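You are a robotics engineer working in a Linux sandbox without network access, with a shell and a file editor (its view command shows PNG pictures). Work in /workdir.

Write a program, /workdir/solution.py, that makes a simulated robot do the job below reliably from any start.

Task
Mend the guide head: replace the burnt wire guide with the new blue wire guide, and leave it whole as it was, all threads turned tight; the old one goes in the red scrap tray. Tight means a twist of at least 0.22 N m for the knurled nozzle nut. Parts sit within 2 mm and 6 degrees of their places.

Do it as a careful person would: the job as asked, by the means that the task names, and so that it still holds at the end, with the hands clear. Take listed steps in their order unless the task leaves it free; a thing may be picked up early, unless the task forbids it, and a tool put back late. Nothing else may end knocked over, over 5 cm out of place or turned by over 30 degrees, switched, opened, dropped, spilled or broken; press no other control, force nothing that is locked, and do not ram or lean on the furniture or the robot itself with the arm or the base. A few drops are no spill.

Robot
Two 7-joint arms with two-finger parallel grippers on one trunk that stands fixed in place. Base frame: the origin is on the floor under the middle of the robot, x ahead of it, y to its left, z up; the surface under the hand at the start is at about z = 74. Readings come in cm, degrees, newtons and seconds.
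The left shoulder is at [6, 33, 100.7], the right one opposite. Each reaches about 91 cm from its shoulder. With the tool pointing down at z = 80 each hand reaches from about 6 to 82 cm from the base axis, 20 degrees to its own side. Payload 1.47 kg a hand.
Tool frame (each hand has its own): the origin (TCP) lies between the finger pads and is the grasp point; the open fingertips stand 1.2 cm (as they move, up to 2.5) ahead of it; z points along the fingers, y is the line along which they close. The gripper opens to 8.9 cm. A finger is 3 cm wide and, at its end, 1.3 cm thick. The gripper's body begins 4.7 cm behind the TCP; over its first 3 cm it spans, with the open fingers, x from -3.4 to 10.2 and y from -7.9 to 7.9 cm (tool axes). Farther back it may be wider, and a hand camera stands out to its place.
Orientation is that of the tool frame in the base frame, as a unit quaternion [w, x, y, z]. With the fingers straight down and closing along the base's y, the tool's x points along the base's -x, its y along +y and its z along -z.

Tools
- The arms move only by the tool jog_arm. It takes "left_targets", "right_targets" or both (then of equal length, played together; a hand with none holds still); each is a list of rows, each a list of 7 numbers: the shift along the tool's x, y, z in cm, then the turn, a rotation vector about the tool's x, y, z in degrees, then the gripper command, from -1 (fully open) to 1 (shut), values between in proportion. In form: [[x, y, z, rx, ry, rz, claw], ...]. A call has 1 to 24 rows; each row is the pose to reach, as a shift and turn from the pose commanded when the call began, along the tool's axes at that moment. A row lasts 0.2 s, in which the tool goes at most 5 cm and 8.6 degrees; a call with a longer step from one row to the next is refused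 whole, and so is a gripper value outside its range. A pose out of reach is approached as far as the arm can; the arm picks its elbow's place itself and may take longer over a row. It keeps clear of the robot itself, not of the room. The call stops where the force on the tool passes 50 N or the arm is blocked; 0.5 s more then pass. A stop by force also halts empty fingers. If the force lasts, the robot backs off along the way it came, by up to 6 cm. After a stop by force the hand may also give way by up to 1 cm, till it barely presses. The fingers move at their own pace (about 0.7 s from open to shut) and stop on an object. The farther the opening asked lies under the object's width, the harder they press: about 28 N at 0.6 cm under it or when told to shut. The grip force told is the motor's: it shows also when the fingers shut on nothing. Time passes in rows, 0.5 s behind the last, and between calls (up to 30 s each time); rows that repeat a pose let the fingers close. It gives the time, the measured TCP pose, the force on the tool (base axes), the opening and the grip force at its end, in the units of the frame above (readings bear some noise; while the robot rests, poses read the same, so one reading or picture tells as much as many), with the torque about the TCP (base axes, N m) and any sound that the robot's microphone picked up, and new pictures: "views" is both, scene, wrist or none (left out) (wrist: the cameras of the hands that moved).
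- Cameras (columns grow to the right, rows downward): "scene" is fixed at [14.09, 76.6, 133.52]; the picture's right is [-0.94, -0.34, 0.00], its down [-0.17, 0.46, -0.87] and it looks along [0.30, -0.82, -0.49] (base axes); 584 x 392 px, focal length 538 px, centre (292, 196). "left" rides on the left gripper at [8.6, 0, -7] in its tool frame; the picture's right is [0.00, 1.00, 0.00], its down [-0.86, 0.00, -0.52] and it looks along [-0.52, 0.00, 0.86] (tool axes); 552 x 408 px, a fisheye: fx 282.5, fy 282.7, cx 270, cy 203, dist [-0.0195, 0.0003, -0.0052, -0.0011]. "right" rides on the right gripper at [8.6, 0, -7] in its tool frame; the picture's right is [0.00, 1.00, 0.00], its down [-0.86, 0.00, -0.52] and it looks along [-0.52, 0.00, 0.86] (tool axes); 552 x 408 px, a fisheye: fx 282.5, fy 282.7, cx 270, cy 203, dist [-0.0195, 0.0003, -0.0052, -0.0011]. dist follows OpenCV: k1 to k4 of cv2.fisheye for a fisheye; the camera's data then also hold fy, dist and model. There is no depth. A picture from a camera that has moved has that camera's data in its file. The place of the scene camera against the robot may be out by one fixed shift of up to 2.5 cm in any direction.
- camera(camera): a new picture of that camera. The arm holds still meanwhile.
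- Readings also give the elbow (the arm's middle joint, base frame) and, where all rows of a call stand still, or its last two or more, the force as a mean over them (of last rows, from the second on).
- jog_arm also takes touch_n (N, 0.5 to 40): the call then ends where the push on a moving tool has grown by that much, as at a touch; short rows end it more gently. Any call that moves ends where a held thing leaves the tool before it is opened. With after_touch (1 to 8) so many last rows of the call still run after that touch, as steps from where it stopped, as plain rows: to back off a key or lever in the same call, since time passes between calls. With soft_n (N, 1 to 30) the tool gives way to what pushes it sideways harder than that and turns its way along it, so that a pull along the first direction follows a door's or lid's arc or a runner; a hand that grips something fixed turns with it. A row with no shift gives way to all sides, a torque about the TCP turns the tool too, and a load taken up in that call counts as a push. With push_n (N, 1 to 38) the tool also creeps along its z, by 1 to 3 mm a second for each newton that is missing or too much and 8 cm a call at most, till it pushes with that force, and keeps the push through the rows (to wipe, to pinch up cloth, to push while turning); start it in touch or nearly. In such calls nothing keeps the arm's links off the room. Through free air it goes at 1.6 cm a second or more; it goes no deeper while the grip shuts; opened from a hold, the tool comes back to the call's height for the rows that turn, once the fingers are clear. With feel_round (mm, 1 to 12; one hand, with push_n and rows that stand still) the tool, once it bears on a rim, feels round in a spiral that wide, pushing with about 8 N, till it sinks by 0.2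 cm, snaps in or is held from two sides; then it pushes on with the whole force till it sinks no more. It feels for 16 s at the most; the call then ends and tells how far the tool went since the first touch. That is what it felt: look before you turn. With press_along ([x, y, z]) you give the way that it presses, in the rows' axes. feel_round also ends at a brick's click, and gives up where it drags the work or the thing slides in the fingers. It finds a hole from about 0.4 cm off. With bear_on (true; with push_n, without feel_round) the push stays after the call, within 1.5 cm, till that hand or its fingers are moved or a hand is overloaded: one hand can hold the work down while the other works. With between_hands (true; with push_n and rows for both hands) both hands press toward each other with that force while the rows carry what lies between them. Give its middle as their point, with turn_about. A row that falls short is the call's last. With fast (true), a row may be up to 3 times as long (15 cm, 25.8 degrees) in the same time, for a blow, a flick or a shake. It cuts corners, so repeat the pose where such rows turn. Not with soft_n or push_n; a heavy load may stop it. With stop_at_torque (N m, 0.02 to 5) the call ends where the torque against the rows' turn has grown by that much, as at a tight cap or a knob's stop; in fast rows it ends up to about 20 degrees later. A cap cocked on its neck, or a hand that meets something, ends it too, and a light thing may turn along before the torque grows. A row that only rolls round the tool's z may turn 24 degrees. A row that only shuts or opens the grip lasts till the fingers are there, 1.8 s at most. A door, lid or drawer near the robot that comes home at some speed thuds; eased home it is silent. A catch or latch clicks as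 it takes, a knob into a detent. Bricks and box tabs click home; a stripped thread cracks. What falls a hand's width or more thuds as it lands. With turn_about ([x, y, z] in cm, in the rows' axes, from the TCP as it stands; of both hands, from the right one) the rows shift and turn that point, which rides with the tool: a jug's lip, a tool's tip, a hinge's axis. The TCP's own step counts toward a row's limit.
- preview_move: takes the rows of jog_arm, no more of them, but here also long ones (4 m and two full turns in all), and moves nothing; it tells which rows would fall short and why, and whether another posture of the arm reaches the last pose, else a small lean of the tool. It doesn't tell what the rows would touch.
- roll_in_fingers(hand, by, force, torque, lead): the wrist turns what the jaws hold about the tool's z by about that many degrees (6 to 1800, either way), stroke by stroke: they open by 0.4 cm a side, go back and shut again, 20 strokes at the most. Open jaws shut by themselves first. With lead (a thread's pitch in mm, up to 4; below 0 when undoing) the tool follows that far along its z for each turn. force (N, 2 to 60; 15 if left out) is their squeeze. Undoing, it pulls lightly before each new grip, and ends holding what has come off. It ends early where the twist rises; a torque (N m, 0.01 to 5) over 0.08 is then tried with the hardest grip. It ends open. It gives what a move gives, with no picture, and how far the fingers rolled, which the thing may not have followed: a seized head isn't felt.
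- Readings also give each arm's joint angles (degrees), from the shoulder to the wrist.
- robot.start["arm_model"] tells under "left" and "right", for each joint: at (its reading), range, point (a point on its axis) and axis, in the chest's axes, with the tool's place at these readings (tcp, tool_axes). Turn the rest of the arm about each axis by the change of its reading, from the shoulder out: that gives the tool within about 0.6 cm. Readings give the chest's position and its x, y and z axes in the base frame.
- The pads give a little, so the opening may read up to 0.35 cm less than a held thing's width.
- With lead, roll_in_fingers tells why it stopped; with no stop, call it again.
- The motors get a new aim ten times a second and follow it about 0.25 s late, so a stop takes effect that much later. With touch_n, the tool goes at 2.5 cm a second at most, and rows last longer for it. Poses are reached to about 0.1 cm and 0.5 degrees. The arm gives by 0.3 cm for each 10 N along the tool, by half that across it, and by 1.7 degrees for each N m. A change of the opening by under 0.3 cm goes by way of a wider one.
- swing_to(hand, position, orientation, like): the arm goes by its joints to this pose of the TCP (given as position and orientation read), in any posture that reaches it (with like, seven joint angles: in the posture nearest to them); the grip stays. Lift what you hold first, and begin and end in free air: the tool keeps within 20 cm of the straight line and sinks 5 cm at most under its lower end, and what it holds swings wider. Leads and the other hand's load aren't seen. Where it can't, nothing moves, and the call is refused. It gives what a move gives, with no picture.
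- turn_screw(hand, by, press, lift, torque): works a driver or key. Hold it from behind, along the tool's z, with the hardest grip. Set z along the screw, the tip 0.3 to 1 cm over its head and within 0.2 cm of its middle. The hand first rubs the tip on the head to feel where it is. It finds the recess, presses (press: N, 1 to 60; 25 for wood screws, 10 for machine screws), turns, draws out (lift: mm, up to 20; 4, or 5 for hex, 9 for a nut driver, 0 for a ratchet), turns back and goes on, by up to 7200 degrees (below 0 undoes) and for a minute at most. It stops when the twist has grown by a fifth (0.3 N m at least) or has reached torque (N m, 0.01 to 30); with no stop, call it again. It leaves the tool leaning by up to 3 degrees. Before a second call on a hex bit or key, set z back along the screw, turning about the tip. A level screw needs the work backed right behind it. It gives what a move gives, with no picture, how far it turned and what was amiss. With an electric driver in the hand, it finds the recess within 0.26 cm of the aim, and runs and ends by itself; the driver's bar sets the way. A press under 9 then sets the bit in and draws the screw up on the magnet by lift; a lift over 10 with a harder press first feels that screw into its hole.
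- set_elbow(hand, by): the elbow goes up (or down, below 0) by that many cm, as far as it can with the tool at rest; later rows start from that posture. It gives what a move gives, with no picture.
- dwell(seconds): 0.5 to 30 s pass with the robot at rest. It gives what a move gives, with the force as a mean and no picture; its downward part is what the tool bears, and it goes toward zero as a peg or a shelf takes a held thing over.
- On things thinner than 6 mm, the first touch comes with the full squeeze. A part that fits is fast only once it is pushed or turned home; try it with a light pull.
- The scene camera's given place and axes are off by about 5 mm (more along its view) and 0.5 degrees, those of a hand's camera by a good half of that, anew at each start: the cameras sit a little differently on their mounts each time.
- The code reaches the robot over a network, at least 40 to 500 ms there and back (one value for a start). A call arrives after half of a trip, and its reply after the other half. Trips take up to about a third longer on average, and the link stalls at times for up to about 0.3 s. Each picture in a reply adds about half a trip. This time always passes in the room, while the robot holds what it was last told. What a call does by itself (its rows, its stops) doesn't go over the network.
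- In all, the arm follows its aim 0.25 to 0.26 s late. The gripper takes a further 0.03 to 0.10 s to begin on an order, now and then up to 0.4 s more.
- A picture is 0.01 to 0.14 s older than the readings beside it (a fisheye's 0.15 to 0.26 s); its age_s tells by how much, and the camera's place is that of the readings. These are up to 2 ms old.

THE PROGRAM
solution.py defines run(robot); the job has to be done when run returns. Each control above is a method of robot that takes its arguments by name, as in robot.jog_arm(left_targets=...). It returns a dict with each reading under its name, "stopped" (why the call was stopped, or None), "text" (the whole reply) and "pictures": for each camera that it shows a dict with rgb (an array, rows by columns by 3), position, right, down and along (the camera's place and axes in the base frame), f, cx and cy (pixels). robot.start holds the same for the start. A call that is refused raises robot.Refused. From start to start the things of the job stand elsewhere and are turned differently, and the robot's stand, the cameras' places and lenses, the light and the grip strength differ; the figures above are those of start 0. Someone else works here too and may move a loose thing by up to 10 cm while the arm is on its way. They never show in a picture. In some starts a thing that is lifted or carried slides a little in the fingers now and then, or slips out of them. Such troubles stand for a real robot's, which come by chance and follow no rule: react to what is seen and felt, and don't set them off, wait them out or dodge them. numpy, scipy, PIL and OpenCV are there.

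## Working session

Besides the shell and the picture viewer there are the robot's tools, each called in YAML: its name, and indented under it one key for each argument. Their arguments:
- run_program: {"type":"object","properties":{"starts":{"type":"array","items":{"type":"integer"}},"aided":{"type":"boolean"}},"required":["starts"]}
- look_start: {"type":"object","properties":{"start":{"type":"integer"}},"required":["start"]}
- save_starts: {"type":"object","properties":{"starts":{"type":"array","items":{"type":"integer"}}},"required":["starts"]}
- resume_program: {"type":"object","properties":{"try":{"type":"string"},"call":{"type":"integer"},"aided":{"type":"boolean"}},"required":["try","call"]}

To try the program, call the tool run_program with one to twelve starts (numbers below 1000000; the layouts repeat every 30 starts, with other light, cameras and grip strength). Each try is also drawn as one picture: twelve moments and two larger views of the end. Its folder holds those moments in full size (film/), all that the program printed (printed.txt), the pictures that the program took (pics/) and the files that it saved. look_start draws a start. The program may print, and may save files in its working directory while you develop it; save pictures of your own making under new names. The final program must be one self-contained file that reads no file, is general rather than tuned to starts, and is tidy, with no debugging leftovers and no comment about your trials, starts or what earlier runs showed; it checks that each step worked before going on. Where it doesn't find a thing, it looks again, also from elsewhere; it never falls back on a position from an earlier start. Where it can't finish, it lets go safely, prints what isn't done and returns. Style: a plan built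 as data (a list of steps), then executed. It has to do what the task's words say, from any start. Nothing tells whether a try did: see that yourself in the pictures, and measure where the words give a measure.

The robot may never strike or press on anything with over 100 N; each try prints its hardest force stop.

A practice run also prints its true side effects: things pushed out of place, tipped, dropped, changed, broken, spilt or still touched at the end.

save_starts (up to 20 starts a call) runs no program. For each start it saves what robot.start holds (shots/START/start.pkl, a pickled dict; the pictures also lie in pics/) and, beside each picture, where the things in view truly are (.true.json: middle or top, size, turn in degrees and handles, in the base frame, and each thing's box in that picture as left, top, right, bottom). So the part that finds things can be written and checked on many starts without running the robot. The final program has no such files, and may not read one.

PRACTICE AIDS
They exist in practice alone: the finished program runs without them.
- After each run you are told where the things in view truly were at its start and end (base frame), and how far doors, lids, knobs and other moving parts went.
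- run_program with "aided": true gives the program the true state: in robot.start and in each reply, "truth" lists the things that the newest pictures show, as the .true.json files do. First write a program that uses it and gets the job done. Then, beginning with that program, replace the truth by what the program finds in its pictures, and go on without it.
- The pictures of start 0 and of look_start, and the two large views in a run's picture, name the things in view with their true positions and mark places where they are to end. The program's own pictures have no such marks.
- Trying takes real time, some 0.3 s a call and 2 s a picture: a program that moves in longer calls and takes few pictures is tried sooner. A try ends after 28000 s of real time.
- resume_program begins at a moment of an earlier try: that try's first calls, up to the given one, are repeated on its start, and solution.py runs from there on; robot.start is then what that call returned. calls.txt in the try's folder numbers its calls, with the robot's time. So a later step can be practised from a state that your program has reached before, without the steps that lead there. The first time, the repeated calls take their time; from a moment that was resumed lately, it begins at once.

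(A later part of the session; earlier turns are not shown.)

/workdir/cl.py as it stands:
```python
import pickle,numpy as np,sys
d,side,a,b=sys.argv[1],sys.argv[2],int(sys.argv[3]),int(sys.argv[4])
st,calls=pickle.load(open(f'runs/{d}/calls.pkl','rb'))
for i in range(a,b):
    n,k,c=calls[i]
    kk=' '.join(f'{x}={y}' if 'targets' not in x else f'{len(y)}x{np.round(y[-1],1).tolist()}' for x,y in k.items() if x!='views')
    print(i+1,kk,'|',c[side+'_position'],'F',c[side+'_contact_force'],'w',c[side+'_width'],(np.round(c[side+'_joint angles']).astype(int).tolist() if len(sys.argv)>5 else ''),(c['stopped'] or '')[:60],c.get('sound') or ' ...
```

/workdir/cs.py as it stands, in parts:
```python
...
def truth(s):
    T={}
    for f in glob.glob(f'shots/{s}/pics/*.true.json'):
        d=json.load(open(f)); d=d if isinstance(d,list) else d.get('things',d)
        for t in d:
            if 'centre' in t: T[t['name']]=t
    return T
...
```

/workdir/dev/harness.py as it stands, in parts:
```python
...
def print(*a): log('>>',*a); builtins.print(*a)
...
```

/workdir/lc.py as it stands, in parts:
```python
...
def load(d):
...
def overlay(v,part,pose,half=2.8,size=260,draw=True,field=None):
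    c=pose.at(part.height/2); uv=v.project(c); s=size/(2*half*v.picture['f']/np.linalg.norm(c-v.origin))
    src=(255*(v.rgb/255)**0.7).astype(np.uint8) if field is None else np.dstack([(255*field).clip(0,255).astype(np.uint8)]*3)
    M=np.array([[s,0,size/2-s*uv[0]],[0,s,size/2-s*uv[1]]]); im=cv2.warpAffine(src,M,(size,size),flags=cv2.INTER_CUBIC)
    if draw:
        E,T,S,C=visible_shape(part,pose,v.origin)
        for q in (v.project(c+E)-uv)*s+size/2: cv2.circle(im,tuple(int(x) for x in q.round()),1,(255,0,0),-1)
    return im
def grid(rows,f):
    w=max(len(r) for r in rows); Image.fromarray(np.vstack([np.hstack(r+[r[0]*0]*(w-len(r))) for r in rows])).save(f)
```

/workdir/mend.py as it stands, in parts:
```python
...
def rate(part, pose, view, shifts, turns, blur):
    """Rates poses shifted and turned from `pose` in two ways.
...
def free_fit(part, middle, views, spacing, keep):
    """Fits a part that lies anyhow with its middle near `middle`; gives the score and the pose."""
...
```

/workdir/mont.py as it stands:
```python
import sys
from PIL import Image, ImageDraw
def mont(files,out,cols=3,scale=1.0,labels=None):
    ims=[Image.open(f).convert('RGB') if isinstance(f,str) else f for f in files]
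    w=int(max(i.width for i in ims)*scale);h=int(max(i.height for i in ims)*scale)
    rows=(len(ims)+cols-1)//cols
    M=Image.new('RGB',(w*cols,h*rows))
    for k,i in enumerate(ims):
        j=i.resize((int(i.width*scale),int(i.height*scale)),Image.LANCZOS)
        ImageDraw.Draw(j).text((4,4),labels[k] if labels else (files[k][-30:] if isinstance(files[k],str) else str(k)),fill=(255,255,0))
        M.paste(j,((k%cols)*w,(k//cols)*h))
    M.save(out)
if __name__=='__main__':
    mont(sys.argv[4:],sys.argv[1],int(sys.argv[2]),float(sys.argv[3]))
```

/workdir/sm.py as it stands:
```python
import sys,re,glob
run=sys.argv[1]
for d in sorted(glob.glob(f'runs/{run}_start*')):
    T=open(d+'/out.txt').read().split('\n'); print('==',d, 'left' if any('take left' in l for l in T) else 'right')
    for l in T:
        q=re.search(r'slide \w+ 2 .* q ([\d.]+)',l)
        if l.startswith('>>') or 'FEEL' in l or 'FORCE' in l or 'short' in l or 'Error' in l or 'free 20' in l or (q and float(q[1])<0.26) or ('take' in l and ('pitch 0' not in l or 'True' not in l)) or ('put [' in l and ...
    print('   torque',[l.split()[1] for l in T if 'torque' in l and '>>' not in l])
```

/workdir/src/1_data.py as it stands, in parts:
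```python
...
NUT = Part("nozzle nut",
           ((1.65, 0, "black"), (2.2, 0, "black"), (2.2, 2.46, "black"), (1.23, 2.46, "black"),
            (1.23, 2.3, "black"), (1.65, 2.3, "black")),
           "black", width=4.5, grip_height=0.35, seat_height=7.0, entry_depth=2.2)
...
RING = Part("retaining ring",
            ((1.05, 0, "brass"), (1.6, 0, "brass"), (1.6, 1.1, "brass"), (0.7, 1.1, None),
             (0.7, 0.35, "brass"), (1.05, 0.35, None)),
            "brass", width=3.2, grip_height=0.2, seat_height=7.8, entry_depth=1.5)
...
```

run_program:
  starts: [0,5,6,8,10,11,12,13]
  aided: true

```text
start 0: the program ran to its end; ended at 1469 s after 728 calls; force stops 0; side effects: none; picture: runs/021_start0/film.png
truly, at the start (base frame, cm): blue wire guide middle [41.0, 16.8, 76.4], turned -138.0 degrees; jet nozzle middle [33.0, 13.0, 85.3], turned -90.0 degrees; knurled nozzle nut middle [33.0, 13.0, 83.3], turned -90.0 degrees; red scrap tray top [53.6, -1.5, 75.2], turned -2.0 degrees; red scrap tray middle [53.7, -1.5, 76.0], turned -2.0 degrees; guide head middle [33.0, 13.0, 78.9], turned -90.0 degrees; guide kit board middle [37.0, 13.0, 75.4], turned -90.0 degrees; red parts case middle [43.0, -35.5, 74.8], turned 7.0 degrees; blue parts case middle [29.0, -36.0, 74.8], turned -8.0 degrees
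truly, at the end (base frame, cm): jet nozzle middle [32.9, 13.0, 85.3], turned 129.0 degrees; knurled nozzle nut middle [33.0, 13.0, 83.3], turned 9.0 degrees; burnt wire guide middle [56.8, -1.4, 75.7], turned -92.0 degrees; red scrap tray top [53.7, -1.5, 75.1], turned -1.0 degrees; guide head middle [33.0, 13.0, 78.9], turned -90.0 degrees; guide kit board middle [37.0, 13.0, 75.4], turned -90.0 degrees; red scrap tray middle [53.8, -1.5, 76.0], turned -1.0 degrees; brown mailer left inner wall middle [33.1, -47.6, 74.1], turned to 0.0 degrees (shut 90.0, open 0.0); blue parts case middle [29.0, -36.0, 74.8], turned -8.0 degrees; brown mailer left wall top middle [33.1, -50.8, 74.1], turned to 0.0 degrees (shut 90.0, open 0.0); brown mailer left outer wall middle [33.1, -54.0, 74.1], turned to -0.0 degrees (shut 90.0, open 0.0); brown mailer left front ear middle [25.1, -55.0, 74.1], turned to -0.0 degrees (shut 90.0, open 0.0); red parts case middle [43.0, -35.5, 74.8], turned 7.0 degrees; brown mailer left back ear middle [41.1, -54.9, 74.1], turned to 0.0 degrees (shut 90.0, open 0.0); brown mailer front wall middle [25.0, -66.0, 74.1], turned to -0.0 degrees (shut 90.0, open 0.0); brown mailer middle [33.1, -66.0, 74.1], turned -90.0 degrees
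truly, parts that move: brown mailer left inner wall turns from 90 (shut) to 0 (open) degrees: 0 at the start, 0 to 0 on the way, 0 at the end; brown mailer left wall top turns from 90 (shut) to 0 (open) degrees: 0 at the start, 0 to 0 on the way, 0 at the end; brown mailer left outer wall turns from 90 (shut) to 0 (open) degrees: -0 at the start, -0 to -0 on the way, -0 at the end; brown mailer left front ear turns from 90 (shut) to 0 (open) degrees: -0 at the start, -0 to -0 on the way, -0 at the end; brown mailer left back ear turns from 90 (shut) to 0 (open) degrees: 0 at the start, 0 to 0 on the way, 0 at the end; brown mailer front wall turns from 90 (shut) to 0 (open) degrees: -0 at the start, -0 to -0 on the way, -0 at the end; brown mailer left lid wing turns from 90 (shut) to 0 (open) degrees: 0 at the start, 0 to 0 on the way, 0 at the end
set aside jet nozzle: the part left the fingers
fit blue wire guide: the part left the fingers
fit retaining ring: the part left the fingers
fit jet nozzle: the part left the fingers
The nut is tight at 0.38 N m.
Done: the new guide is in the head and the burnt one in the tray.

start 5: the program ran to its end; ended at 1228 s after 656 calls; force stops 0; side effects: none; picture: runs/021_start5/film.png
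truly, at the start (base frame, cm): blue wire guide middle [45.5, 8.2, 76.4], turned -2.0 degrees; jet nozzle middle [33.0, 8.0, 85.3], turned -90.0 degrees; knurled nozzle nut middle [33.0, 8.0, 83.3], turned -90.0 degrees; red scrap tray top [42.6, -14.9, 75.4], turned -127.0 degrees; red scrap tray middle [42.6, -14.9, 76.2], turned -127.0 degrees; guide head middle [33.0, 8.0, 78.9], turned -90.0 degrees; guide kit board middle [37.0, 8.0, 75.4], turned -90.0 degrees; guide head leaflet middle [69.0, 20.0, 87.3], turned -84.0 degrees
truly, at the end (base frame, cm): blue wire guide middle [32.7, 8.0, 82.8], turned -113.0 degrees; jet nozzle middle [32.7, 8.0, 85.3], turned -90.0 degrees; knurled nozzle nut middle [32.8, 8.0, 83.3], turned 71.0 degrees; burnt wire guide middle [42.7, -14.9, 76.8], turned -150.0 degrees; red scrap tray top [42.6, -14.9, 75.4], turned -127.0 degrees; guide head middle [32.8, 8.0, 78.9], turned -89.0 degrees; guide kit board middle [37.0, 8.0, 75.4], turned -90.0 degrees; red scrap tray middle [42.6, -14.9, 76.2], turned -127.0 degrees; guide head leaflet middle [69.0, 20.0, 87.3], turned -84.0 degrees
truly, parts that move: brown mailer left inner wall turns from 90 (shut) to 0 (open) degrees: 0 at the start, 0 to 0 on the way, 0 at the end; brown mailer left wall top turns from 90 (shut) to 0 (open) degrees: 0 at the start, 0 to 0 on the way, 0 at the end
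set aside retaining ring: the part left the fingers
fit blue wire guide: the blue wire guide is not where it was
fit blue wire guide: the part left the fingers
fit nozzle nut: the part left the fingers
The nut is tight at 0.47 N m.
Done: the new guide is in the head and the burnt one in the tray.

start 6: the program ran to its end; ended at 1412 s after 641 calls; force stops 0; side effects: none; picture: runs/021_start6/film.png
truly, at the start (base frame, cm): blue wire guide middle [53.1, -0.9, 76.4], turned -175.0 degrees; jet nozzle middle [38.0, 3.0, 85.3], turned -90.0 degrees; knurled nozzle nut middle [38.0, 3.0, 83.3], turned -90.0 degrees; red scrap tray top [36.5, -10.6, 75.4], turned -86.0 degrees; guide head middle [38.0, 3.0, 78.9], turned -90.0 degrees; red scrap tray middle [36.5, -10.6, 76.2], turned -86.0 degrees; guide kit board middle [42.0, 3.0, 75.4], turned -90.0 degrees
truly, at the end (base frame, cm): jet nozzle middle [38.0, 3.0, 85.3], turned -93.0 degrees; knurled nozzle nut middle [38.0, 3.0, 83.3], turned -151.0 degrees; burnt wire guide middle [36.8, -10.6, 76.4], turned 140.0 degrees; red scrap tray top [36.5, -10.6, 75.4], turned -86.0 degrees; guide head middle [38.0, 3.0, 78.9], turned -90.0 degrees; guide kit board middle [42.0, 3.0, 75.4], turned -90.0 degrees; red scrap tray middle [36.5, -10.6, 76.2], turned -86.0 degrees; blue parts case middle [34.0, -46.0, 74.8], turned -8.0 degrees; brown mailer left inner wall middle [38.1, -57.6, 74.1], turned to 0.0 degrees (shut 90.0, open 0.0); brown mailer left wall top middle [38.1, -60.7, 74.1], turned to 0.0 degrees (shut 90.0, open 0.0); red parts case middle [48.0, -45.5, 74.8], turned 7.0 degrees; guide head leaflet middle [74.7, 1.0, 87.3], turned -79.0 degrees; brown mailer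 left front ear middle [30.1, -65.0, 74.1], turned to -0.0 degrees (shut 90.0, open 0.0); brown mailer left outer wall middle [38.1, -64.0, 74.1], turned to -0.0 degrees (shut 90.0, open 0.0); brown mailer left back ear middle [46.1, -64.9, 74.1], turned to 0.0 degrees (shut 90.0, open 0.0)
truly, parts that move: brown mailer left inner wall turns from 90 (shut) to 0 (open) degrees: 0 at the start, 0 to 0 on the way, 0 at the end; brown mailer left wall top turns from 90 (shut) to 0 (open) degrees: 0 at the start, 0 to 0 on the way, 0 at the end; brown mailer left front ear turns from 90 (shut) to 0 (open) degrees: -0 at the start, -0 to -0 on the way, -0 at the end; brown mailer left outer wall turns from 90 (shut) to 0 (open) degrees: -0 at the start, -0 to -0 on the way, -0 at the end; brown mailer left back ear turns from 90 (shut) to 0 (open) degrees: 0 at the start, 0 to 0 on the way, 0 at the end
set aside retaining ring: the part left the fingers
scrap burnt wire guide: the part left the fingers
fit jet nozzle: the part left the fingers
fit jet nozzle: the jet nozzle is not where it was
The nut is tight at 0.50 N m.
Done: the new guide is in the head and the burnt one in the tray.

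start 8: the program ran to its end; ended at 1267 s after 697 calls; force stops 0; side effects: none; picture: runs/021_start8/film.png
truly, at the start (base frame, cm): blue wire guide middle [43.5, 8.2, 76.4], turned 17.0 degrees; jet nozzle middle [33.0, 8.0, 85.3], turned -90.0 degrees; knurled nozzle nut middle [33.0, 8.0, 83.3], turned -90.0 degrees; red scrap tray top [34.8, -8.7, 75.4], turned 30.0 degrees; red scrap tray middle [34.8, -8.7, 76.2], turned 30.0 degrees; guide head middle [33.0, 8.0, 78.9], turned -90.0 degrees; guide kit board middle [37.0, 8.0, 75.4], turned -90.0 degrees; red parts case middle [43.0, -40.5, 74.8], turned 7.0 degrees; blue parts case middle [29.0, -41.0, 74.8], turned -8.0 degrees
truly, at the end (base frame, cm): blue wire guide middle [33.0, 8.0, 82.8], turned 24.0 degrees; jet nozzle middle [33.0, 8.0, 85.3], turned -46.0 degrees; knurled nozzle nut middle [33.0, 8.0, 83.3], turned -68.0 degrees; burnt wire guide middle [34.6, -8.6, 76.8], turned -151.0 degrees; red scrap tray top [34.8, -8.7, 75.4], turned 30.0 degrees; guide head middle [33.0, 8.0, 78.9], turned -90.0 degrees; guide kit board middle [37.0, 8.0, 75.4], turned -90.0 degrees; red scrap tray middle [34.8, -8.7, 76.2], turned 30.0 degrees; guide head leaflet middle [70.7, 7.8, 87.3], turned -88.0 degrees
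truly, parts that move: brown mailer left inner wall turns from 90 (shut) to 0 (open) degrees: 0 at the start, 0 to 0 on the way, 0 at the end
set aside nozzle nut: the part left the fingers
set aside nozzle nut: something holds the hand down
set aside jet nozzle: the part left the fingers
fit nozzle nut: the part left the fingers
The nut is tight at 0.39 N m.
Done: the new guide is in the head and the burnt one in the tray.

start 10: the program ran to its end; ended at 1449 s after 704 calls; force stops 0; side effects: none; picture: runs/021_start10/film.png
truly, at the start (base frame, cm): blue wire guide middle [38.4, -5.8, 76.4], turned -107.0 degrees; jet nozzle middle [33.0, 8.0, 85.3], turned -90.0 degrees; knurled nozzle nut middle [33.0, 8.0, 83.3], turned -90.0 degrees; red scrap tray top [31.0, -9.0, 75.4], turned -90.0 degrees; red scrap tray middle [31.0, -9.0, 76.2], turned -90.0 degrees; guide head middle [33.0, 8.0, 78.9], turned -90.0 degrees; guide kit board middle [37.0, 8.0, 75.4], turned -90.0 degrees
truly, at the end (base frame, cm): blue wire guide middle [33.0, 8.0, 82.8], turned -91.0 degrees; jet nozzle middle [33.0, 8.0, 85.3], turned -47.0 degrees; knurled nozzle nut middle [33.0, 8.0, 83.3], turned -28.0 degrees; burnt wire guide middle [30.9, -9.1, 76.8], turned -106.0 degrees; red scrap tray top [31.0, -9.0, 75.4], turned -90.0 degrees; guide head middle [33.0, 8.0, 78.9], turned -90.0 degrees; guide kit board middle [37.0, 8.0, 75.4], turned -90.0 degrees; red scrap tray middle [31.0, -9.0, 76.2], turned -90.0 degrees; guide head leaflet middle [71.7, 11.7, 87.3], turned -84.0 degrees
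truly, parts that move: brown mailer left inner wall turns from 90 (shut) to 0 (open) degrees: 0 at the start, 0 to 0 on the way, 0 at the end; brown mailer left wall top turns from 90 (shut) to 0 (open) degrees: 0 at the start, 0 to 0 on the way, 0 at the end
set aside nozzle nut: the part left the fingers
set aside nozzle nut: something holds the hand down
fit retaining ring: the part left the fingers
fit jet nozzle: the jet nozzle is not where it was
fit nozzle nut: the part left the fingers
The nut is tight at 0.47 N m.
Done: the new guide is in the head and the burnt one in the tray.

start 11: the program ran to its end; ended at 1233 s after 587 calls; force stops 0; side effects: guide ring was dropped, not set down; guide nut was dropped, not set down; picture: runs/021_start11/film.png
truly, at the start (base frame, cm): blue wire guide middle [47.0, -10.8, 76.4], turned -144.0 degrees; jet nozzle middle [33.0, 8.0, 85.3], turned -90.0 degrees; knurled nozzle nut middle [33.0, 8.0, 83.3], turned -90.0 degrees; red scrap tray top [34.4, -9.0, 75.4], turned 168.0 degrees; red scrap tray middle [34.4, -9.0, 76.2], turned 168.0 degrees; guide head middle [33.0, 8.0, 78.9], turned -90.0 degrees; guide head leaflet middle [68.4, -1.7, 87.3], turned -96.0 degrees; red parts case middle [43.0, -40.5, 74.8], turned 7.0 degrees; guide kit board middle [37.0, 8.0, 75.4], turned -90.0 degrees; blue parts case middle [29.0, -41.0, 74.8], turned -8.0 degrees
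truly, at the end (base frame, cm): blue wire guide middle [32.9, 8.0, 82.8], turned -116.0 degrees; retaining ring middle [32.9, 8.0, 83.3], turned 78.0 degrees; jet nozzle middle [33.0, 8.0, 85.3], turned -91.0 degrees; knurled nozzle nut middle [40.3, 9.5, 76.9], turned 156.0 degrees; burnt wire guide middle [34.5, -9.2, 76.8], turned 162.0 degrees; red scrap tray top [34.4, -9.0, 75.4], turned 168.0 degrees; guide head middle [33.0, 8.0, 78.9], turned -90.0 degrees; guide kit board middle [37.0, 8.0, 75.4], turned -90.0 degrees; red scrap tray middle [34.4, -9.0, 76.2], turned 168.0 degrees; guide head leaflet middle [68.4, -1.7, 87.3], turned -96.0 degrees
truly, parts that move: brown mailer left inner wall turns from 90 (shut) to 0 (open) degrees: 0 at the start, 0 to 0 on the way, 0 at the end
set aside retaining ring: the part left the fingers
fit retaining ring: the part left the fingers
fit nozzle nut: the part left the fingers
fit nozzle nut: the nozzle nut is not where it was
fit nozzle nut: the nozzle nut is not where it was
fit nozzle nut: the nozzle nut is not where it was
fit nozzle nut: the nozzle nut is not where it was
Not done: fit nozzle nut; tighten nozzle nut

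start 12: the program ran to its end; ended at 1386 s after 717 calls; force stops 0; side effects: none; picture: runs/021_start12/film.png
truly, at the start (base frame, cm): blue wire guide middle [38.2, 2.6, 76.4], turned 140.0 degrees; jet nozzle middle [33.0, 13.0, 85.3], turned -90.0 degrees; knurled nozzle nut middle [33.0, 13.0, 83.3], turned -90.0 degrees; red scrap tray top [41.6, -7.8, 75.4], turned 159.0 degrees; guide head middle [33.0, 13.0, 78.9], turned -90.0 degrees; red scrap tray middle [41.6, -7.8, 76.2], turned 159.0 degrees; guide kit board middle [37.0, 13.0, 75.4], turned -90.0 degrees
truly, at the end (base frame, cm): jet nozzle middle [33.0, 13.0, 85.3], turned -91.0 degrees; knurled nozzle nut middle [33.0, 13.0, 83.3], turned 105.0 degrees; burnt wire guide middle [41.8, -7.9, 76.8], turned -27.0 degrees; red scrap tray top [41.6, -7.8, 75.4], turned 159.0 degrees; guide head middle [33.0, 13.0, 78.9], turned -90.0 degrees; guide kit board middle [37.0, 13.0, 75.4], turned -90.0 degrees; red scrap tray middle [41.6, -7.8, 76.2], turned 159.0 degrees; blue parts case middle [29.0, -36.0, 74.8], turned -8.0 degrees; brown mailer left inner wall middle [33.1, -47.6, 74.1], turned to 0.0 degrees (shut 90.0, open 0.0); brown mailer left wall top middle [33.1, -50.8, 74.1], turned to 0.0 degrees (shut 90.0, open 0.0); brown mailer left outer wall middle [33.1, -54.0, 74.1], turned to -0.0 degrees (shut 90.0, open 0.0); brown mailer left front ear middle [25.1, -55.0, 74.1], turned to -0.0 degrees (shut 90.0, open 0.0); red parts case middle [43.0, -35.5, 74.8], turned 7.0 degrees; brown mailer left back ear middle [41.1, -55.0, 74.1], turned to 0.0 degrees (shut 90.0, open 0.0); guide head leaflet middle [70.1, 9.2, 87.3], turned -93.0 degrees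; brown mailer front wall middle [25.0, -66.0, 74.1], turned to -0.0 degrees (shut 90.0, open 0.0)
truly, parts that move: brown mailer left inner wall turns from 90 (shut) to 0 (open) degrees: 0 at the start, 0 to 0 on the way, 0 at the end; brown mailer left wall top turns from 90 (shut) to 0 (open) degrees: 0 at the start, 0 to 0 on the way, 0 at the end; brown mailer left outer wall turns from 90 (shut) to 0 (open) degrees: -0 at the start, -0 to -0 on the way, -0 at the end; brown mailer left front ear turns from 90 (shut) to 0 (open) degrees: -0 at the start, -0 to -0 on the way, -0 at the end; brown mailer left back ear turns from 90 (shut) to 0 (open) degrees: 0 at the start, 0 to 0 on the way, 0 at the end; brown mailer front wall turns from 90 (shut) to 0 (open) degrees: -0 at the start, -0 to -0 on the way, -0 at the end; brown mailer left lid wing turns from 90 (shut) to 0 (open) degrees: 0 at the start, 0 to 0 on the way, 0 at the end
set aside jet nozzle: the part left the fingers
set aside retaining ring: the part left the fingers
fit retaining ring: the part left the fingers
fit retaining ring: the retaining ring has moved
fit retaining ring: there is no free place for the retaining ring
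The nut is tight at 0.46 N m.
Done: the new guide is in the head and the burnt one in the tray.

start 13: the program ran to its end; ended at 1141 s after 623 calls; force stops 0; side effects: none; picture: runs/021_start13/film.png
truly, at the start (base frame, cm): blue wire guide middle [49.1, -10.3, 76.4], turned -102.0 degrees; jet nozzle middle [33.0, 3.0, 85.3], turned -90.0 degrees; knurled nozzle nut middle [33.0, 3.0, 83.3], turned -90.0 degrees; red scrap tray top [31.0, -14.0, 75.4], turned -90.0 degrees; guide head middle [33.0, 3.0, 78.9], turned -90.0 degrees; red scrap tray middle [31.0, -14.0, 76.2], turned -90.0 degrees; guide kit board middle [37.0, 3.0, 75.4], turned -90.0 degrees; red parts case middle [43.0, -45.5, 74.8], turned 7.0 degrees; blue parts case middle [29.0, -46.0, 74.8], turned -8.0 degrees; guide head leaflet middle [73.1, 2.1, 87.3], turned -94.0 degrees
truly, at the end (base frame, cm): blue wire guide middle [32.9, 3.0, 82.8], turned -50.0 degrees; jet nozzle middle [32.9, 3.1, 85.3], turned -107.0 degrees; knurled nozzle nut middle [33.0, 3.0, 83.3], turned 51.0 degrees; burnt wire guide middle [30.9, -14.0, 76.8], turned -91.0 degrees; red scrap tray top [31.0, -14.0, 75.4], turned -90.0 degrees; guide head middle [33.0, 3.0, 78.9], turned -91.0 degrees; guide kit board middle [37.0, 3.0, 75.4], turned -90.0 degrees; red scrap tray middle [31.0, -14.0, 76.2], turned -90.0 degrees; guide head leaflet middle [73.1, 2.1, 87.3], turned -94.0 degrees
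truly, parts that move: brown mailer left inner wall turns from 90 (shut) to 0 (open) degrees: 0 at the start, 0 to 0 on the way, 0 at the end
set aside nozzle nut: the part left the fingers
fit blue wire guide: the part left the fingers
fit jet nozzle: the part left the fingers
The nut is tight at 0.37 N m.
Done: the new guide is in the head and the burnt one in the tray.
```

```bash
cd /workdir; python3 sm.py 021 | cut -c1-140 | grep -v "free 20.*tilt [012] .*true tilt 0" | grep -v "Done\|tight at\|left the fingers"
```

```text
== runs/021_start0 left
   DROP 115 jet nozzle row 0 of 7 [33.05 10.42 88.61]
  [145] take left [39.11  3.76 78.2 ] twist 174.21 pitch 0 put 0.00 False open 4.80 cost 17.31
  [225] put [53.07 -1.6  79.64] twist 35.14 pitch 5.00
   DROP 252 blue wire guide row 0 of 7 [34.63 13.45 89.6 ]
  [282] take left [48.06 14.6  77.89] twist 202.21 pitch 15 put -60.44 True open 2.79 cost 3.22
  [302] put [44.6  20.1  78.68] twist 123.41 pitch -60.44
      FEEL ROUND
   DROP 380 retaining ring row 4 of 11 [36.37 13.84 89.53]
  [450] take left [33.81  0.   78.37] twist 48.80 pitch 33 put -62.00 True open 4.79 cost 4.27
  [466] put [44.45 20.74 77.5 ] twist 107.36 pitch -62.00
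  [502] take left [32.73 -2.59 78.31] twist 138.03 pitch 0 put 0.00 False open 4.80 cost 17.22
  [541] take left [44.77 18.7  78.02] twist 321.32 pitch 33 put -62.00 True open 4.80 cost 4.91
  [561] put [44.46 20.52 77.5 ] twist 107.65 pitch -62.00
   torque ['0.09', '0.10', '0.20', '0.30', '0.38']
== runs/021_start10 right
   DROP 98 nozzle nut row 0 of 21 [33.56  8.07 90.81]
  [137] put [44.47  8.   77.71] twist 200.01 pitch -0.42
>> set aside nozzle nut: something holds the hand down
  [138] put [44.49  8.   77.72] twist 200.00 pitch 0.24
   DROP 331 retaining ring row 4 of 11 [36.46  8.4  89.48]
  [361] take right [40.63  9.21 78.15] twist 50.99 pitch -15 put -62.00 False open 4.79 cost 23.98
  [378] put [ 41.09 -14.58  77.48] twist 76.53 pitch -62.00
  [400] take right [ 39.91 -12.64  78.37] twist 77.12 pitch 25 put -62.00 True open 4.00 cost 2.14
  [416] put [ 40.63 -14.06  77.52] twist 77.51 pitch -62.00
    [483] slide nozzle 2 1.50 q 0.00 moved [ 1.05 -0.07  0.  ] err [ 6.73  2.73 -0.03] true tilt 0
>> fit jet nozzle: the jet nozzle is not where it was
   DROP 578 nozzle nut row 3 of 10 [44.52  7.92 91.93]
   torque ['0.18', '0.10', '0.20', '0.28', '0.25', '0.47']
== runs/021_start11 right
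   DROP 142 retaining ring row 3 of 10 [41.82 15.19 88.32]
      FEEL ROUND
   DROP 284 retaining ring row 2 of 9 [39.55 11.9  89.65]
  [315] take right [40.76 12.86 77.82] twist 214.35 pitch 0 put 0.00 False open 3.99 cost 41.50
   DROP 424 nozzle nut row 1 of 8 [32.86  8.01 91.85]
  [454] take right [41.1   9.43 78.53] twist 238.48 pitch 0 put 33.00 False open 6.00 cost 26.07
    [466] slide nut 2 1.50 q 0.23 moved [-0.    0.02  0.  ] err [0.14 0.04 0.09] true tilt 162
>> fit nozzle nut: the nozzle nut is not where it was
  [495] take right [41.35  9.35 79.09] twist 239.72 pitch 0 put 33.00 False open 5.99 cost 27.11
    [503] slide nut 2 1.50 q 0.24 moved [0.   0.02 0.  ] err [-0.05  0.05  0.11] true tilt 162
>> fit nozzle nut: the nozzle nut is not where it was
  [532] take right [41.38  9.37 79.13] twist 239.51 pitch 0 put 33.00 False open 5.99 cost 27.11
    [543] slide nut 2 0.60 q 0.10 moved [0.02 0.   0.  ] err [0.03 0.07 0.14] true tilt 162
>> fit nozzle nut: the nozzle nut is not where it was
  [572] take right [41.31  9.42 79.12] twist 237.12 pitch 0 put 33.00 False open 5.99 cost 27.13
    [584] slide nut 2 1.50 q 0.22 moved [0.03 0.02 0.  ] err [0.01 0.06 0.16] true tilt 162
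>> fit nozzle nut: the nozzle nut is not where it was
>> Not done: fit nozzle nut; tighten nozzle nut
   torque []
== runs/021_start12 left
   DROP 118 jet nozzle row 7 of 14 [31.01  0.01 88.55]
   DROP 169 retaining ring row 8 of 15 [41.25 19.76 88.27]
      FEEL ROUND
   DROP 324 retaining ring row 0 of 7 [34.73 13.4  89.35]
  [355] take left [40.54 13.28 77.71] twist 214.87 pitch 33 put -56.26 False open 4.80 cost 23.91
>> fit retaining ring: the retaining ring has moved
  [392] take left [40.65 13.22 77.59] twist 199.87 pitch -10 put 33.00 False open 4.80 cost 31.52
>> fit retaining ring: there is no free place for the retaining ring
  [409] put [44.31 21.93 77.69] twist 184.96 pitch -10.25
  [447] take left [43.98 22.03 77.93] twist 139.92 pitch 25 put -62.00 False open 4.82 cost 21.66
  [468] put [42.67 24.02 77.46] twist 137.62 pitch -62.00
  [490] take left [44.76 22.98 78.34] twist 138.16 pitch 15 put -62.00 True open 4.80 cost 1.48
  [502] put [43.47 23.65 77.46] twist 122.88 pitch -62.00
   torque ['0.03', '0.17', '0.25', '0.20', '0.18', '0.46']
== runs/021_start13 right
   DROP 101 nozzle nut row 15 of 22 [42.64  3.01 90.69]
   DROP 249 blue wire guide row 1 of 8 [ 49.1 -10.3  87.1]
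      FEEL ROUND
   DROP 391 jet nozzle row 2 of 9 [33.   16.01 87.47]
   torque ['0.10', '0.11', '0.02', '0.22', '0.22', '0.27', '0.33', '0.35', '0.32', '0.34', '0.19', '0.14', '0.20', '0.37']
== runs/021_start5 right
   DROP 162 retaining ring row 6 of 13 [44.49 15.76 88.36]
    [225] slide guide 2 1.50 q 0.00 moved [1.5  0.23 0.  ] err [-0.81 -9.44  0.46] true tilt 77
>> fit blue wire guide: the blue wire guide is not where it was
  [256] take right [47.82 17.9  77.86] twist 155.53 pitch -25 put -25.00 False open 3.59 cost 19.51
  [268] put [44.5   6.72 77.95] twist 124.97 pitch -25.00
   DROP 270 blue wire guide row 1 of 8 [46.24 12.22 81.71]
  [301] take right [46.73 18.39 77.8 ] twist 321.66 pitch 15 put -58.49 True open 3.60 cost 1.43
  [319] put [44.81  5.03 77.66] twist 123.48 pitch -58.49
   short 332  row 8 (row 8: joint 6 at its end (1 is at the shoulder); short by 0.2 cm and 8.0 degrees)
   short 333  row 3 (row 3: joint 6 at its end (1 is at the shoulder); short by 0.3 cm and 7.0 degrees)
   short 340 w 5 (row 5: joint 6, 7 at its end (1 is at the shoulder); short by 0.1 cm and 3.0 degrees)
   short 341 w 1 (row 1: joint 6, 7 at its end (1 is at the shoulder); short by 0.1 cm and 7.0 degrees)
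   short 343 w 7 (row 7: joint 6, 7 at its end (1 is at the shoulder); short by 0.4 cm and 0.0 degrees)
   short 344 w 1 (row 1: joint 6, 7 at its end (1 is at the shoulder); short by 1.9 cm and 0.0 degrees)
      FEEL ROUND
   DROP 488 nozzle nut row 20 of 24 [35.32  4.32 91.96]
  [534] put [44.53  7.78 77.95] twist 124.80 pitch -31.86
      FEEL ROUND
   torque ['0.18', '0.14', '0.47']
== runs/021_start6 left
   DROP 153 retaining ring row 9 of 17 [43.   10.7  88.24]
  [201] put [45.7  15.47 77.83] twist 169.92 pitch -31.17
   short 221 w 9 (row 9: joint 6, 7 at its end (1 is at the shoulder); short by 0.2 cm and 4.0 degrees)
   short 222 w 1 (row 1: joint 6, 7 at its end (1 is at the shoulder); short by 0.1 cm and 7.0 degrees)
   short 224 w 8 (row 8: joint 6, 7 at its end (1 is at the shoulder); short by 0.4 cm and 1.0 degrees)
   short 225 w 1 (row 1: joint 6, 7 at its end (1 is at the shoulder); short by 1.0 cm and 0.0 degrees)
   DROP 242 burnt wire guide row 0 of 7 [37.73  0.36 88.52]
   DROP 409 jet nozzle row 2 of 23 [38.36 14.64 89.9 ]
    [452] slide nozzle 2 1.50 q 0.00 moved [-1.5  -0.08  0.  ] err [-8.48  3.01 -0.02] true tilt 0
>> fit jet nozzle: the jet nozzle is not where it was
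      FEEL ROUND
   torque ['0.01', '0.10', '0.05', '0.13', '0.19', '0.10', '0.50']
== runs/021_start8 right
   DROP 97 nozzle nut row 0 of 8 [33.09  9.97 90.77]
  [141] put [32.96 20.98 77.82] twist 110.00 pitch -0.19
>> set aside nozzle nut: something holds the hand down
  [142] put [32.96 20.98 77.82] twist 110.01 pitch -0.10
   DROP 200 jet nozzle row 0 of 8 [34.6   9.18 88.58]
  [302] put [35.11 -9.28 79.76] twist 94.19 pitch -10.00
   DROP 450 nozzle nut row 5 of 12 [35.96 10.2  91.96]
  [483] take right [55.3  22.38 76.73] twist 50.46 pitch 30 put -59.29 False open 6.01 cost 19.50
  [498] put [44.8  10.65 77.98] twist 123.89 pitch -59.29
  [520] take right [43.9  12.75 78.59] twist 125.47 pitch 30 put -60.16 True open 5.99 cost 0.69
  [534] put [47.86  8.8  77.49] twist 139.27 pitch -60.16
   torque ['0.05', '0.07', '0.10', '0.12', '0.18', '0.07', '0.01', '0.03', '0.17', '0.13', '0.34', '0.39']
```

```bash
cd /workdir && sed -n '/DROP 284/,/fit jet/p' runs/021_start11/out.txt | cut -c1-140; for s in 0 5 6 11 12 13; do echo == $s; grep -B7 -A2 FEEL runs/021_start$s/out.txt | grep -v "slide\|head" | cut -c1-90;  grep -B7 -A2 FEEL runs/021_start$s/out.txt | grep  "slide.* 1 0.50" | sed -n 2p | cut -c1-110; done
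```

```text
   DROP 284 retaining ring row 2 of 9 [39.55 11.9  89.65]
>> fit retaining ring: the part left the fingers
[286] t 582.90 recover
[288] t 586.40 survey
    spot 0.84 [32.75  7.81 75.06] 0
    [301] head [32.94  8.02 75.06] 0.13 moved [0.19 0.21 0.  ] n 32
    tray [34.4  -9.16 75.06] 167.74 [34.4, -9.0, 76.2]
[301] t 608.00 fit retaining ring
[301] t 608.00 locate retaining ring
    [301] free 40 q 0.93 at [39.68 12.49 75.61] tilt 2 err [-0.02 -0.01  0.11] true tilt 0 dt 3.13
    [315] free 25 q 0.93 at [39.68 12.5  75.63] tilt 1 err [-0.02  0.    0.13] true tilt 0 dt 7.32
  [315] take right [40.76 12.86 77.82] twist 214.35 pitch 0 put 0.00 False open 3.99 cost 41.50
    [321] slide ring 2 1.50 q 0.92 moved [-0.02 -0.03  0.  ] err [-0.04 -0.03  0.11] true tilt 0
    [324] slide ring 2 0.60 q 0.73 moved [-0.03  0.02  0.  ] err [-0.07 -0.01  0.11] true tilt 0
    hold [-1.18  0.    2.79] w 3.27
    [337] head [32.99  8.03 75.06] 0.13 moved [0.05 0.01 0.  ] n 8
    [337] slide guide 2 0.80 q 0.52 moved [ 0.03 -0.04  0.  ] err [-0.03 -0.03  0.11] true tilt 0
    [337] slide ring 1 0.50 q 0.80 moved [0.   0.   0.27] err [0.1  0.01 0.1 ] true tilt 0
      held vs seat [3.46 0.39 3.98] F [-0.1  0.4 -0.5]
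    [346] slide ring 1 0.50 q 0.75 moved [0.  0.  0.3] err [0.08 0.04 0.02] true tilt 1
      held vs seat [0.03 0.03 2.31] F [ 0.5 -0.1 -0.4]
    [354] slide ring 1 0.50 q 0.61 moved [0.   0.   0.28] err [ 0.05  0.04 -0.01] true tilt 0
      held vs seat [ 0.01  0.02 -0.02] F [ 1.1  0.2 -0.6]
    [358] slide ring 2 0.80 q 0.74 moved [-0.06  0.02  0.  ] err [-0.02  0.03  0.11] true tilt 0
[358] t 722.30 fit jet nozzle
== 0
      held vs seat [3.42 0.87 3.88] F [ 0.6  0.6 -0.6]
      held vs seat [ 0.03 -0.02  2.21] F [-0.3  0.3 -0.8]
      held vs seat [ 0.01 -0.08  1.23] F [1.6 0.2 1.7]
      FEEL ROUND
      held vs seat [ 0.03 -0.09  0.01] F [-0.9  1.   0.3]
    [351] slide guide 1 0.50 q 0.32 moved [0.  0.  0.3] err [ 0.08  0.   -0.05] true tilt 1
== 5
      held vs seat [3.42 0.28 3.88] F [-0.1  0.6  0.5]
      held vs seat [-0.03 -0.03  2.27] F [-0.4 -0.1 -0.6]
      held vs seat [-0.03  0.16  1.39] F [-0.2  0.5  0.2]
      FEEL ROUND
      held vs seat [0.07 0.   0.03] F [0.1 0.2 0.7]
--
      held vs seat [3.48 0.48 7.23] F [ 0.2 -0.6 -1.2]
      held vs seat [-0.03  0.02  5.55] F [ 1.   0.7 -1. ]
      held vs seat [-0.06  0.07  0.69] F [ 1.  -0.5 -0.2]
      FEEL ROUND
      held vs seat [-0.19 -0.08  0.47] F [  1.8 -11.3   9. ]
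    [372] slide guide 1 0.50 q 0.36 moved [0.   0.   0.33] err [ 0.05 -0.01  0.02] true tilt 1
== 6
      held vs seat [-1.38 -3.25  7.17] F [ 0.1 -0.6 -1.5]
      held vs seat [ 0.06 -0.01  5.46] F [-0.3 -0.5 -1. ]
      held vs seat [ 0.1  -0.01  0.66] F [-0.7 -0.5 -0.7]
      FEEL ROUND
      held vs seat [-0.01 -0.08  0.38] F [-0.5  0.3  0.3]
    [553] slide nut 1 0.50 q 0.52 moved [0.  0.  0.3] err [-0.03 -0.07 -0.13] true tilt 0
== 11
      held vs seat [3.45 0.39 4.  ] F [-0.1  0.6  0.8]
      held vs seat [0.01 0.03 2.17] F [ 0.2  0.9 -0.2]
      held vs seat [ 0.07 -0.    1.2 ] F [-0.1 -1.   0. ]
      FEEL ROUND
      held vs seat [0.04 0.01 0.04] F [0.4 1.3 0.7]
    [250] slide guide 1 0.50 q 0.44 moved [0.  0.  0.3] err [ 0.06 -0.07  0.08] true tilt 1
== 12
      held vs seat [3.43 0.9  3.93] F [-0.2  0.5  0.1]
      held vs seat [-0.05  0.02  2.23] F [ 0.9  0.4 -0.7]
      held vs seat [0.03 0.03 1.19] F [ 0.2  0.4 -1.6]
      FEEL ROUND
      held vs seat [ 0.03 -0.04 -0.01] F [-0.4  0.6  0.7]
    [287] slide guide 1 0.50 q 0.40 moved [0.  0.  0.3] err [-0.03  0.03 -0.07] true tilt 2
== 13
      held vs seat [3.44 0.2  3.8 ] F [ 0.1 -0.6 -1. ]
      held vs seat [ 0.   -0.02  2.25] F [0.3 1.  0.1]
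      held vs seat [ 0.06 -0.01  1.2 ] F [-0.5 -0.8 -0.9]
      FEEL ROUND
      held vs seat [0.08 0.03 0.03] F [0.2 0.7 0. ]
    [322] slide guide 1 0.50 q 0.36 moved [0.   0.   0.31] err [ 0.06  0.02 -0.01] true tilt 1
```

```bash
cd /workdir && python3 cl.py 021_start6 left 196 232 j | cut -c1-160 | awk '{print}' | sed 's/F \[[^]]*\]//' | sed -n '3,8p;22,36p'; python3 cl.py 021_start10 right 134 142 | cut -c1-220; python3 cl.py 021_start8 right 140 145| cut -c1-220;  sed -n '/DROP 98/,/holds the/p' runs/021_start10/out.txt | cut -c1-130 | tail -9
```

```text
199 2x[-0.1, -0.0, -0.0, -0.1, -0.1, 0.1, -0.1] | [43.18, 10.56, 77.98]  w 4.8 [15, 13, 15, 136, -7, 31, 97]  
200 1x[0.0, 0.0, 0.0, 0.0, 0.0, 0.0, 1.0] | [43.18, 10.57, 77.98]  w 3.3 [15, 13, 15, 136, -7, 31, 97]  
201 2x[0.0, 0.0, 0.0, 0.0, 0.0, 0.0, 1.0] | [43.18, 10.57, 77.98]  w 3.3 [15, 13, 15, 136, -7, 31, 97]  
202 9x[0.0, -0.0, -2.5, -0.1, 0.0, -0.0, 1.0] touch_n=7 | [43.14, 10.64, 80.47]  w 3.3 [15, 9, 16, 136, -4, 35, 95]  
203 2x[-0.0, 0.1, -1.3, -0.1, 0.0, -0.0, 1.0] | [43.22, 10.52, 81.82]  w 3.3 [15, 8, 16, 135, -4, 37, 94]  
204 14x[5.5, -0.3, 0.1, -25.7, 23.7, 92.0, 1.0] | [45.65, 15.52, 81.71]  w 3.3 [-29, 13, 41, 136, -140, -7, 116]  
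218 1x[-0.1, -0.0, 0.1, -0.2, 0.3, 0.3, -0.1] touch_n=4 | [45.93, 15.26, 85.01]  w 4.81 [62, 42, -58, 100, -141, -61, 137]  
219 1x[0.0, 0.0, 0.0, 0.0, 0.0, 0.0, -0.1] | [45.94, 15.27, 85.01]  w 4.81 [62, 42, -58, 100, -141, -61, 137]  
220 2x[0.0, -0.0, -0.1, -0.2, 0.0, -0.0, -0.1] | [45.86, 15.27, 85.06]  w 4.81 [62, 41, -58, 100, -141, -61, 137]  
221 17x[0.1, -0.1, -0.0, 0.1, -0.3, -120.2, -0.1] | [45.89, 15.4, 85.08]  w 4.81 [72, 82, -97, 106, -100, -95, 175]  
222 8x[0.0, 0.2, 0.0, 0.4, 0.2, -56.6, -0.1] touch_n=4 | [45.82, 15.5, 85.09]  w 4.81 [72, 81, -97, 106, -100, -95, 175]  
223 1x[0.0, 0.0, 0.0, 0.0, 0.0, 0.0, -0.1] | [45.82, 15.5, 85.09]  w 4.81 [72, 81, -97, 106, -100, -95, 175]  
224 9x[-0.0, 0.0, -2.5, 0.6, -0.0, -0.0, -0.1] touch_n=7 | [45.75, 15.78, 86.94]  w 4.81 [72, 79, -98, 105, -102, -95, 175]  
225 9x[-0.1, 0.5, -21.0, 0.6, -0.0, -0.0, -0.1] | [45.66, 15.88, 88.6]  w 4.81 [72, 77, -99, 104, -105, -95, 175]  
226 hand=left position=[45.66, 15.88, 88.6] orientation=[0.0, 0.9682279180020047, 0.250069387973625, 0.0] like=[-23.34836940032551, 0.0, 0.0, 100.0, 0.0, 80.0, 
227 1x[0.0, 0.0, 0.0, 0.0, 0.0, 0.0, 0.3] | [45.67, 15.89, 88.62]  w 2.86 [21, -1, 2, 132, 0, 48, 52]  
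228 8x[0.0, 0.0, -2.2, 0.1, 0.0, 0.0, 0.3] touch_n=7 | [45.79, 15.87, 90.8]  w 2.86 [21, -3, 3, 131, 0, 52, 52]  
229 2x[-0.1, -0.1, 0.0, 0.1, 0.0, 0.0, 0.3] | [45.52, 15.85, 90.75]  w 2.86 [21, -3, 3, 130, 0, 53, 52]  
230 23x[-10.8, 6.4, -0.1, 0.0, 0.6, 170.9, 0.3] | [39.17, 5.08, 90.76]  w 2.86 [32, -3, 8, 130, 0, 52, -102]  
231 5x[2.2, -0.9, -0.0, -0.1, 0.2, 31.4, 0.3] | [38.03, 2.97, 90.85]  w 2.86 [34, -2, 9, 129, 0, 53, -130]  
232 1x[0.0, 0.1, 0.1, 0.1, -0.2, -0.2, 0.3] touch_n=4 | [38.05, 3.0, 90.76]  w 2.86 [34, -2, 9, 130, 0, 52, -130]  
135 2x[0.1, -0.0, -0.1, -0.1, -0.3, 0.0, -0.4] | [32.98, 7.95, 85.1] F [0.0, 0.2, -0.7] w 6.02   
136 1x[0.0, 0.0, 0.0, 0.0, 0.0, 0.0, 1.0] | [32.99, 7.99, 85.13] F [-0.1, 0.2, 0.5] w 4.51   
137 2x[0.0, 0.0, 0.0, 0.0, 0.0, 0.0, 1.0] | [32.99, 7.99, 85.13] F [0.7, -0.3, 0.0] w 4.51   
138 9x[-0.0, 0.0, -2.5, 0.1, -0.0, -0.0, 1.0] touch_n=7 | [32.98, 7.99, 85.13] F [0.2, 0.8, 0.6] w 4.51  stopped in row 3 (right hand): the force on the tool changed 
139 9x[-0.0, 0.0, -2.5, 0.1, -0.0, -0.0, 1.0] touch_n=7 | [33.01, 8.0, 87.68] F [-0.6, 0.5, -1.0] w 4.51   
140 3x[0.0, -0.0, -3.0, 0.1, -0.0, -0.0, 1.0] | [33.02, 8.04, 90.61] F [-0.3, 0.5, -1.3] w 4.51   
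141 22x[-11.4, -1.4, -0.0, 0.7, 0.5, 159.8, 1.0] | [44.44, 7.88, 90.78] F [-0.4, 0.2, 0.2] w 4.51   
142 22x[0.1, -0.1, 10.8, -0.0, -0.1, -0.1, 1.0] touch_n=4 | [44.39, 8.1, 79.96] F [0.1, 0.4, -0.4] w 4.51   
141 2x[0.0, 0.0, 0.0, 0.0, 0.0, 0.0, 1.0] | [32.96, 7.99, 85.28] F [0.1, 0.0, 0.5] w 4.59   
142 9x[0.0, 0.0, -2.5, 0.2, 0.0, 0.0, 1.0] touch_n=7 | [32.95, 7.98, 85.28] F [-0.1, 0.4, -0.7] w 4.59  stopped in row 3 (right hand): the force on the tool changed 
143 9x[0.0, 0.0, -2.5, 0.2, 0.0, 0.0, 1.0] touch_n=7 | [33.03, 7.95, 87.78] F [-0.2, -1.1, -0.9] w 4.59   
144 3x[0.1, 0.0, -3.0, -0.1, 0.2, 0.0, 1.0] | [32.91, 7.82, 91.03] F [-0.4, -0.5, -1.2] w 4.59   
145 8x[-1.6, 13.1, 0.2, -0.2, 0.1, 53.3, 1.0] | [32.9, 21.17, 90.69] F [-0.2, -0.5, -1.4] w 4.59   
[115] t 235.70 locate nozzle nut
    [115] free 40 q 0.55 at [33.    8.02 83.56] tilt 0 err [ 0.    0.02 -0.14] true tilt 0 dt 6.64
    [127] free 25 q 0.56 at [33.01  7.99 83.63] tilt 1 err [ 0.01 -0.01 -0.07] true tilt 0 dt 22.17
  [127] take right [33.02  8.   85.09] twist 50.00 pitch 0 put -0.42 True open 6.10 cost -1.00
    [131] slide nut 2 1.50 q 0.61 moved [0. 0. 0.] err [ 0.01 -0.01 -0.07] true tilt 0
    [134] slide nut 2 0.60 q 0.50 moved [-0.03 -0.01  0.  ] err [-0.02 -0.02 -0.07] true tilt 0
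    hold [0.01 0.   2.73] w 4.51
  [137] put [44.47  8.   77.71] twist 200.01 pitch -0.42
>> set aside nozzle nut: something holds the hand down
```

```bash
cd /workdir && sed -n '/DROP 324/,/\[447\] take/p' runs/021_start12/out.txt | cut -c1-140 | grep -v "spot\|tray\|head\|survey\|recover\|locate"; python3 - <<'E'
from lc import *
r=load('021_start11'); V=r.before(495); q,p=free_fit(NUT,np.array([40.3,9.5,76.9]),V,25,6); print(q,p)
W=[r.before(n,1)[0] for n in (466,503,543)]
rows=[[overlay(v,NUT,p,half=4) for v in V+W]]
print([np.round(rate(NUT,p,v,np.zeros((1,3)),None,0),2).ravel() for v in V+W])
r=load('021_start12'); V=r.before(355); q,p=free_fit(RING,np.array(V[0].truth['retaining']['centre']),V,25,6); print(q,p,V[0].truth['retaining'])
W=[r.before(n,1)[0] for n in (363,392,403)]
rows+=[[overlay(v,RING,p,half=4) for v in V+W]]
grid(rows,'pics/a.png')
E
```

```text
   DROP 324 retaining ring row 0 of 7 [34.73 13.4  89.35]
>> fit retaining ring: the part left the fingers
[341] t 673.00 fit retaining ring
    [341] free 40 q 1.00 at [40.41 13.28 75.46] tilt 1 err [ 0.01 -0.02 -0.04] true tilt 180 dt 6.54
    [355] free 25 q 0.91 at [40.38 13.26 75.49] tilt 179 err [-0.02 -0.04 -0.01] true tilt 180 dt 6.75
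  [355] take left [40.54 13.28 77.71] twist 214.87 pitch 33 put -56.26 False open 4.80 cost 23.91
    [362] slide ring 2 1.50 q 0.27 moved [-1.26 -0.03  0.  ] err [-1.28 -0.07 -0.01] true tilt 180
>> fit retaining ring: the retaining ring has moved
[378] t 762.30 fit retaining ring
    [378] free 40 q 1.00 at [40.39 13.27 75.52] tilt 2 err [-0.01 -0.03  0.02] true tilt 180 dt 3.17
    [392] free 25 q 0.90 at [40.37 13.27 75.53] tilt 179 err [-0.03 -0.03  0.03] true tilt 180 dt 5.58
  [392] take left [40.65 13.22 77.59] twist 199.87 pitch -10 put 33.00 False open 4.80 cost 31.52
    [399] slide ring 2 1.50 q 0.63 moved [-0.07  0.    0.  ] err [-0.1  -0.03  0.03] true tilt 180
    [402] slide ring 2 0.60 q 0.45 moved [ 0.09 -0.02  0.  ] err [-0.01 -0.05  0.03] true tilt 180
    hold [-0.58  0.    1.54] w 3.24
>> fit retaining ring: there is no free place for the retaining ring
  [409] put [44.31 21.93 77.69] twist 184.96 pitch -10.25
    [431] free 25 q 0.98 at [44.03 21.95 75.48] tilt 179 err [ 0.03 -0.05 -0.02] true tilt 180 dt 8.19
[447] t 935.10 fit retaining ring
  [447] take left [43.98 22.03 77.93] twist 139.92 pitch 25 put -62.00 False open 4.82 cost 21.66
0.36877966501251286 Pose(foot=array([40.94,  9.47, 78.08]), axis=array([-0.41,  0.05, -0.91]))
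[array([0.29, 0.07]), array([0.24, 0.05]), array([0.31, 0.16]), array([0.22, 0.  ]), array([ 0.21, -0.  ]), array([ 0.15, -0.07])]
0.9117859127448209 Pose(foot=array([40.38, 13.27, 76.04]), axis=array([ 0.  , -0.01, -1.  ])) {'name': 'retaining ring', 'centre': [40.4, 13.3, 75.5], 'size': [3.2, 3.2, 1.1], 'yaw': -125.0, 'tilt': 180, 'foot_top_z': [75.0, 76.1]}
```

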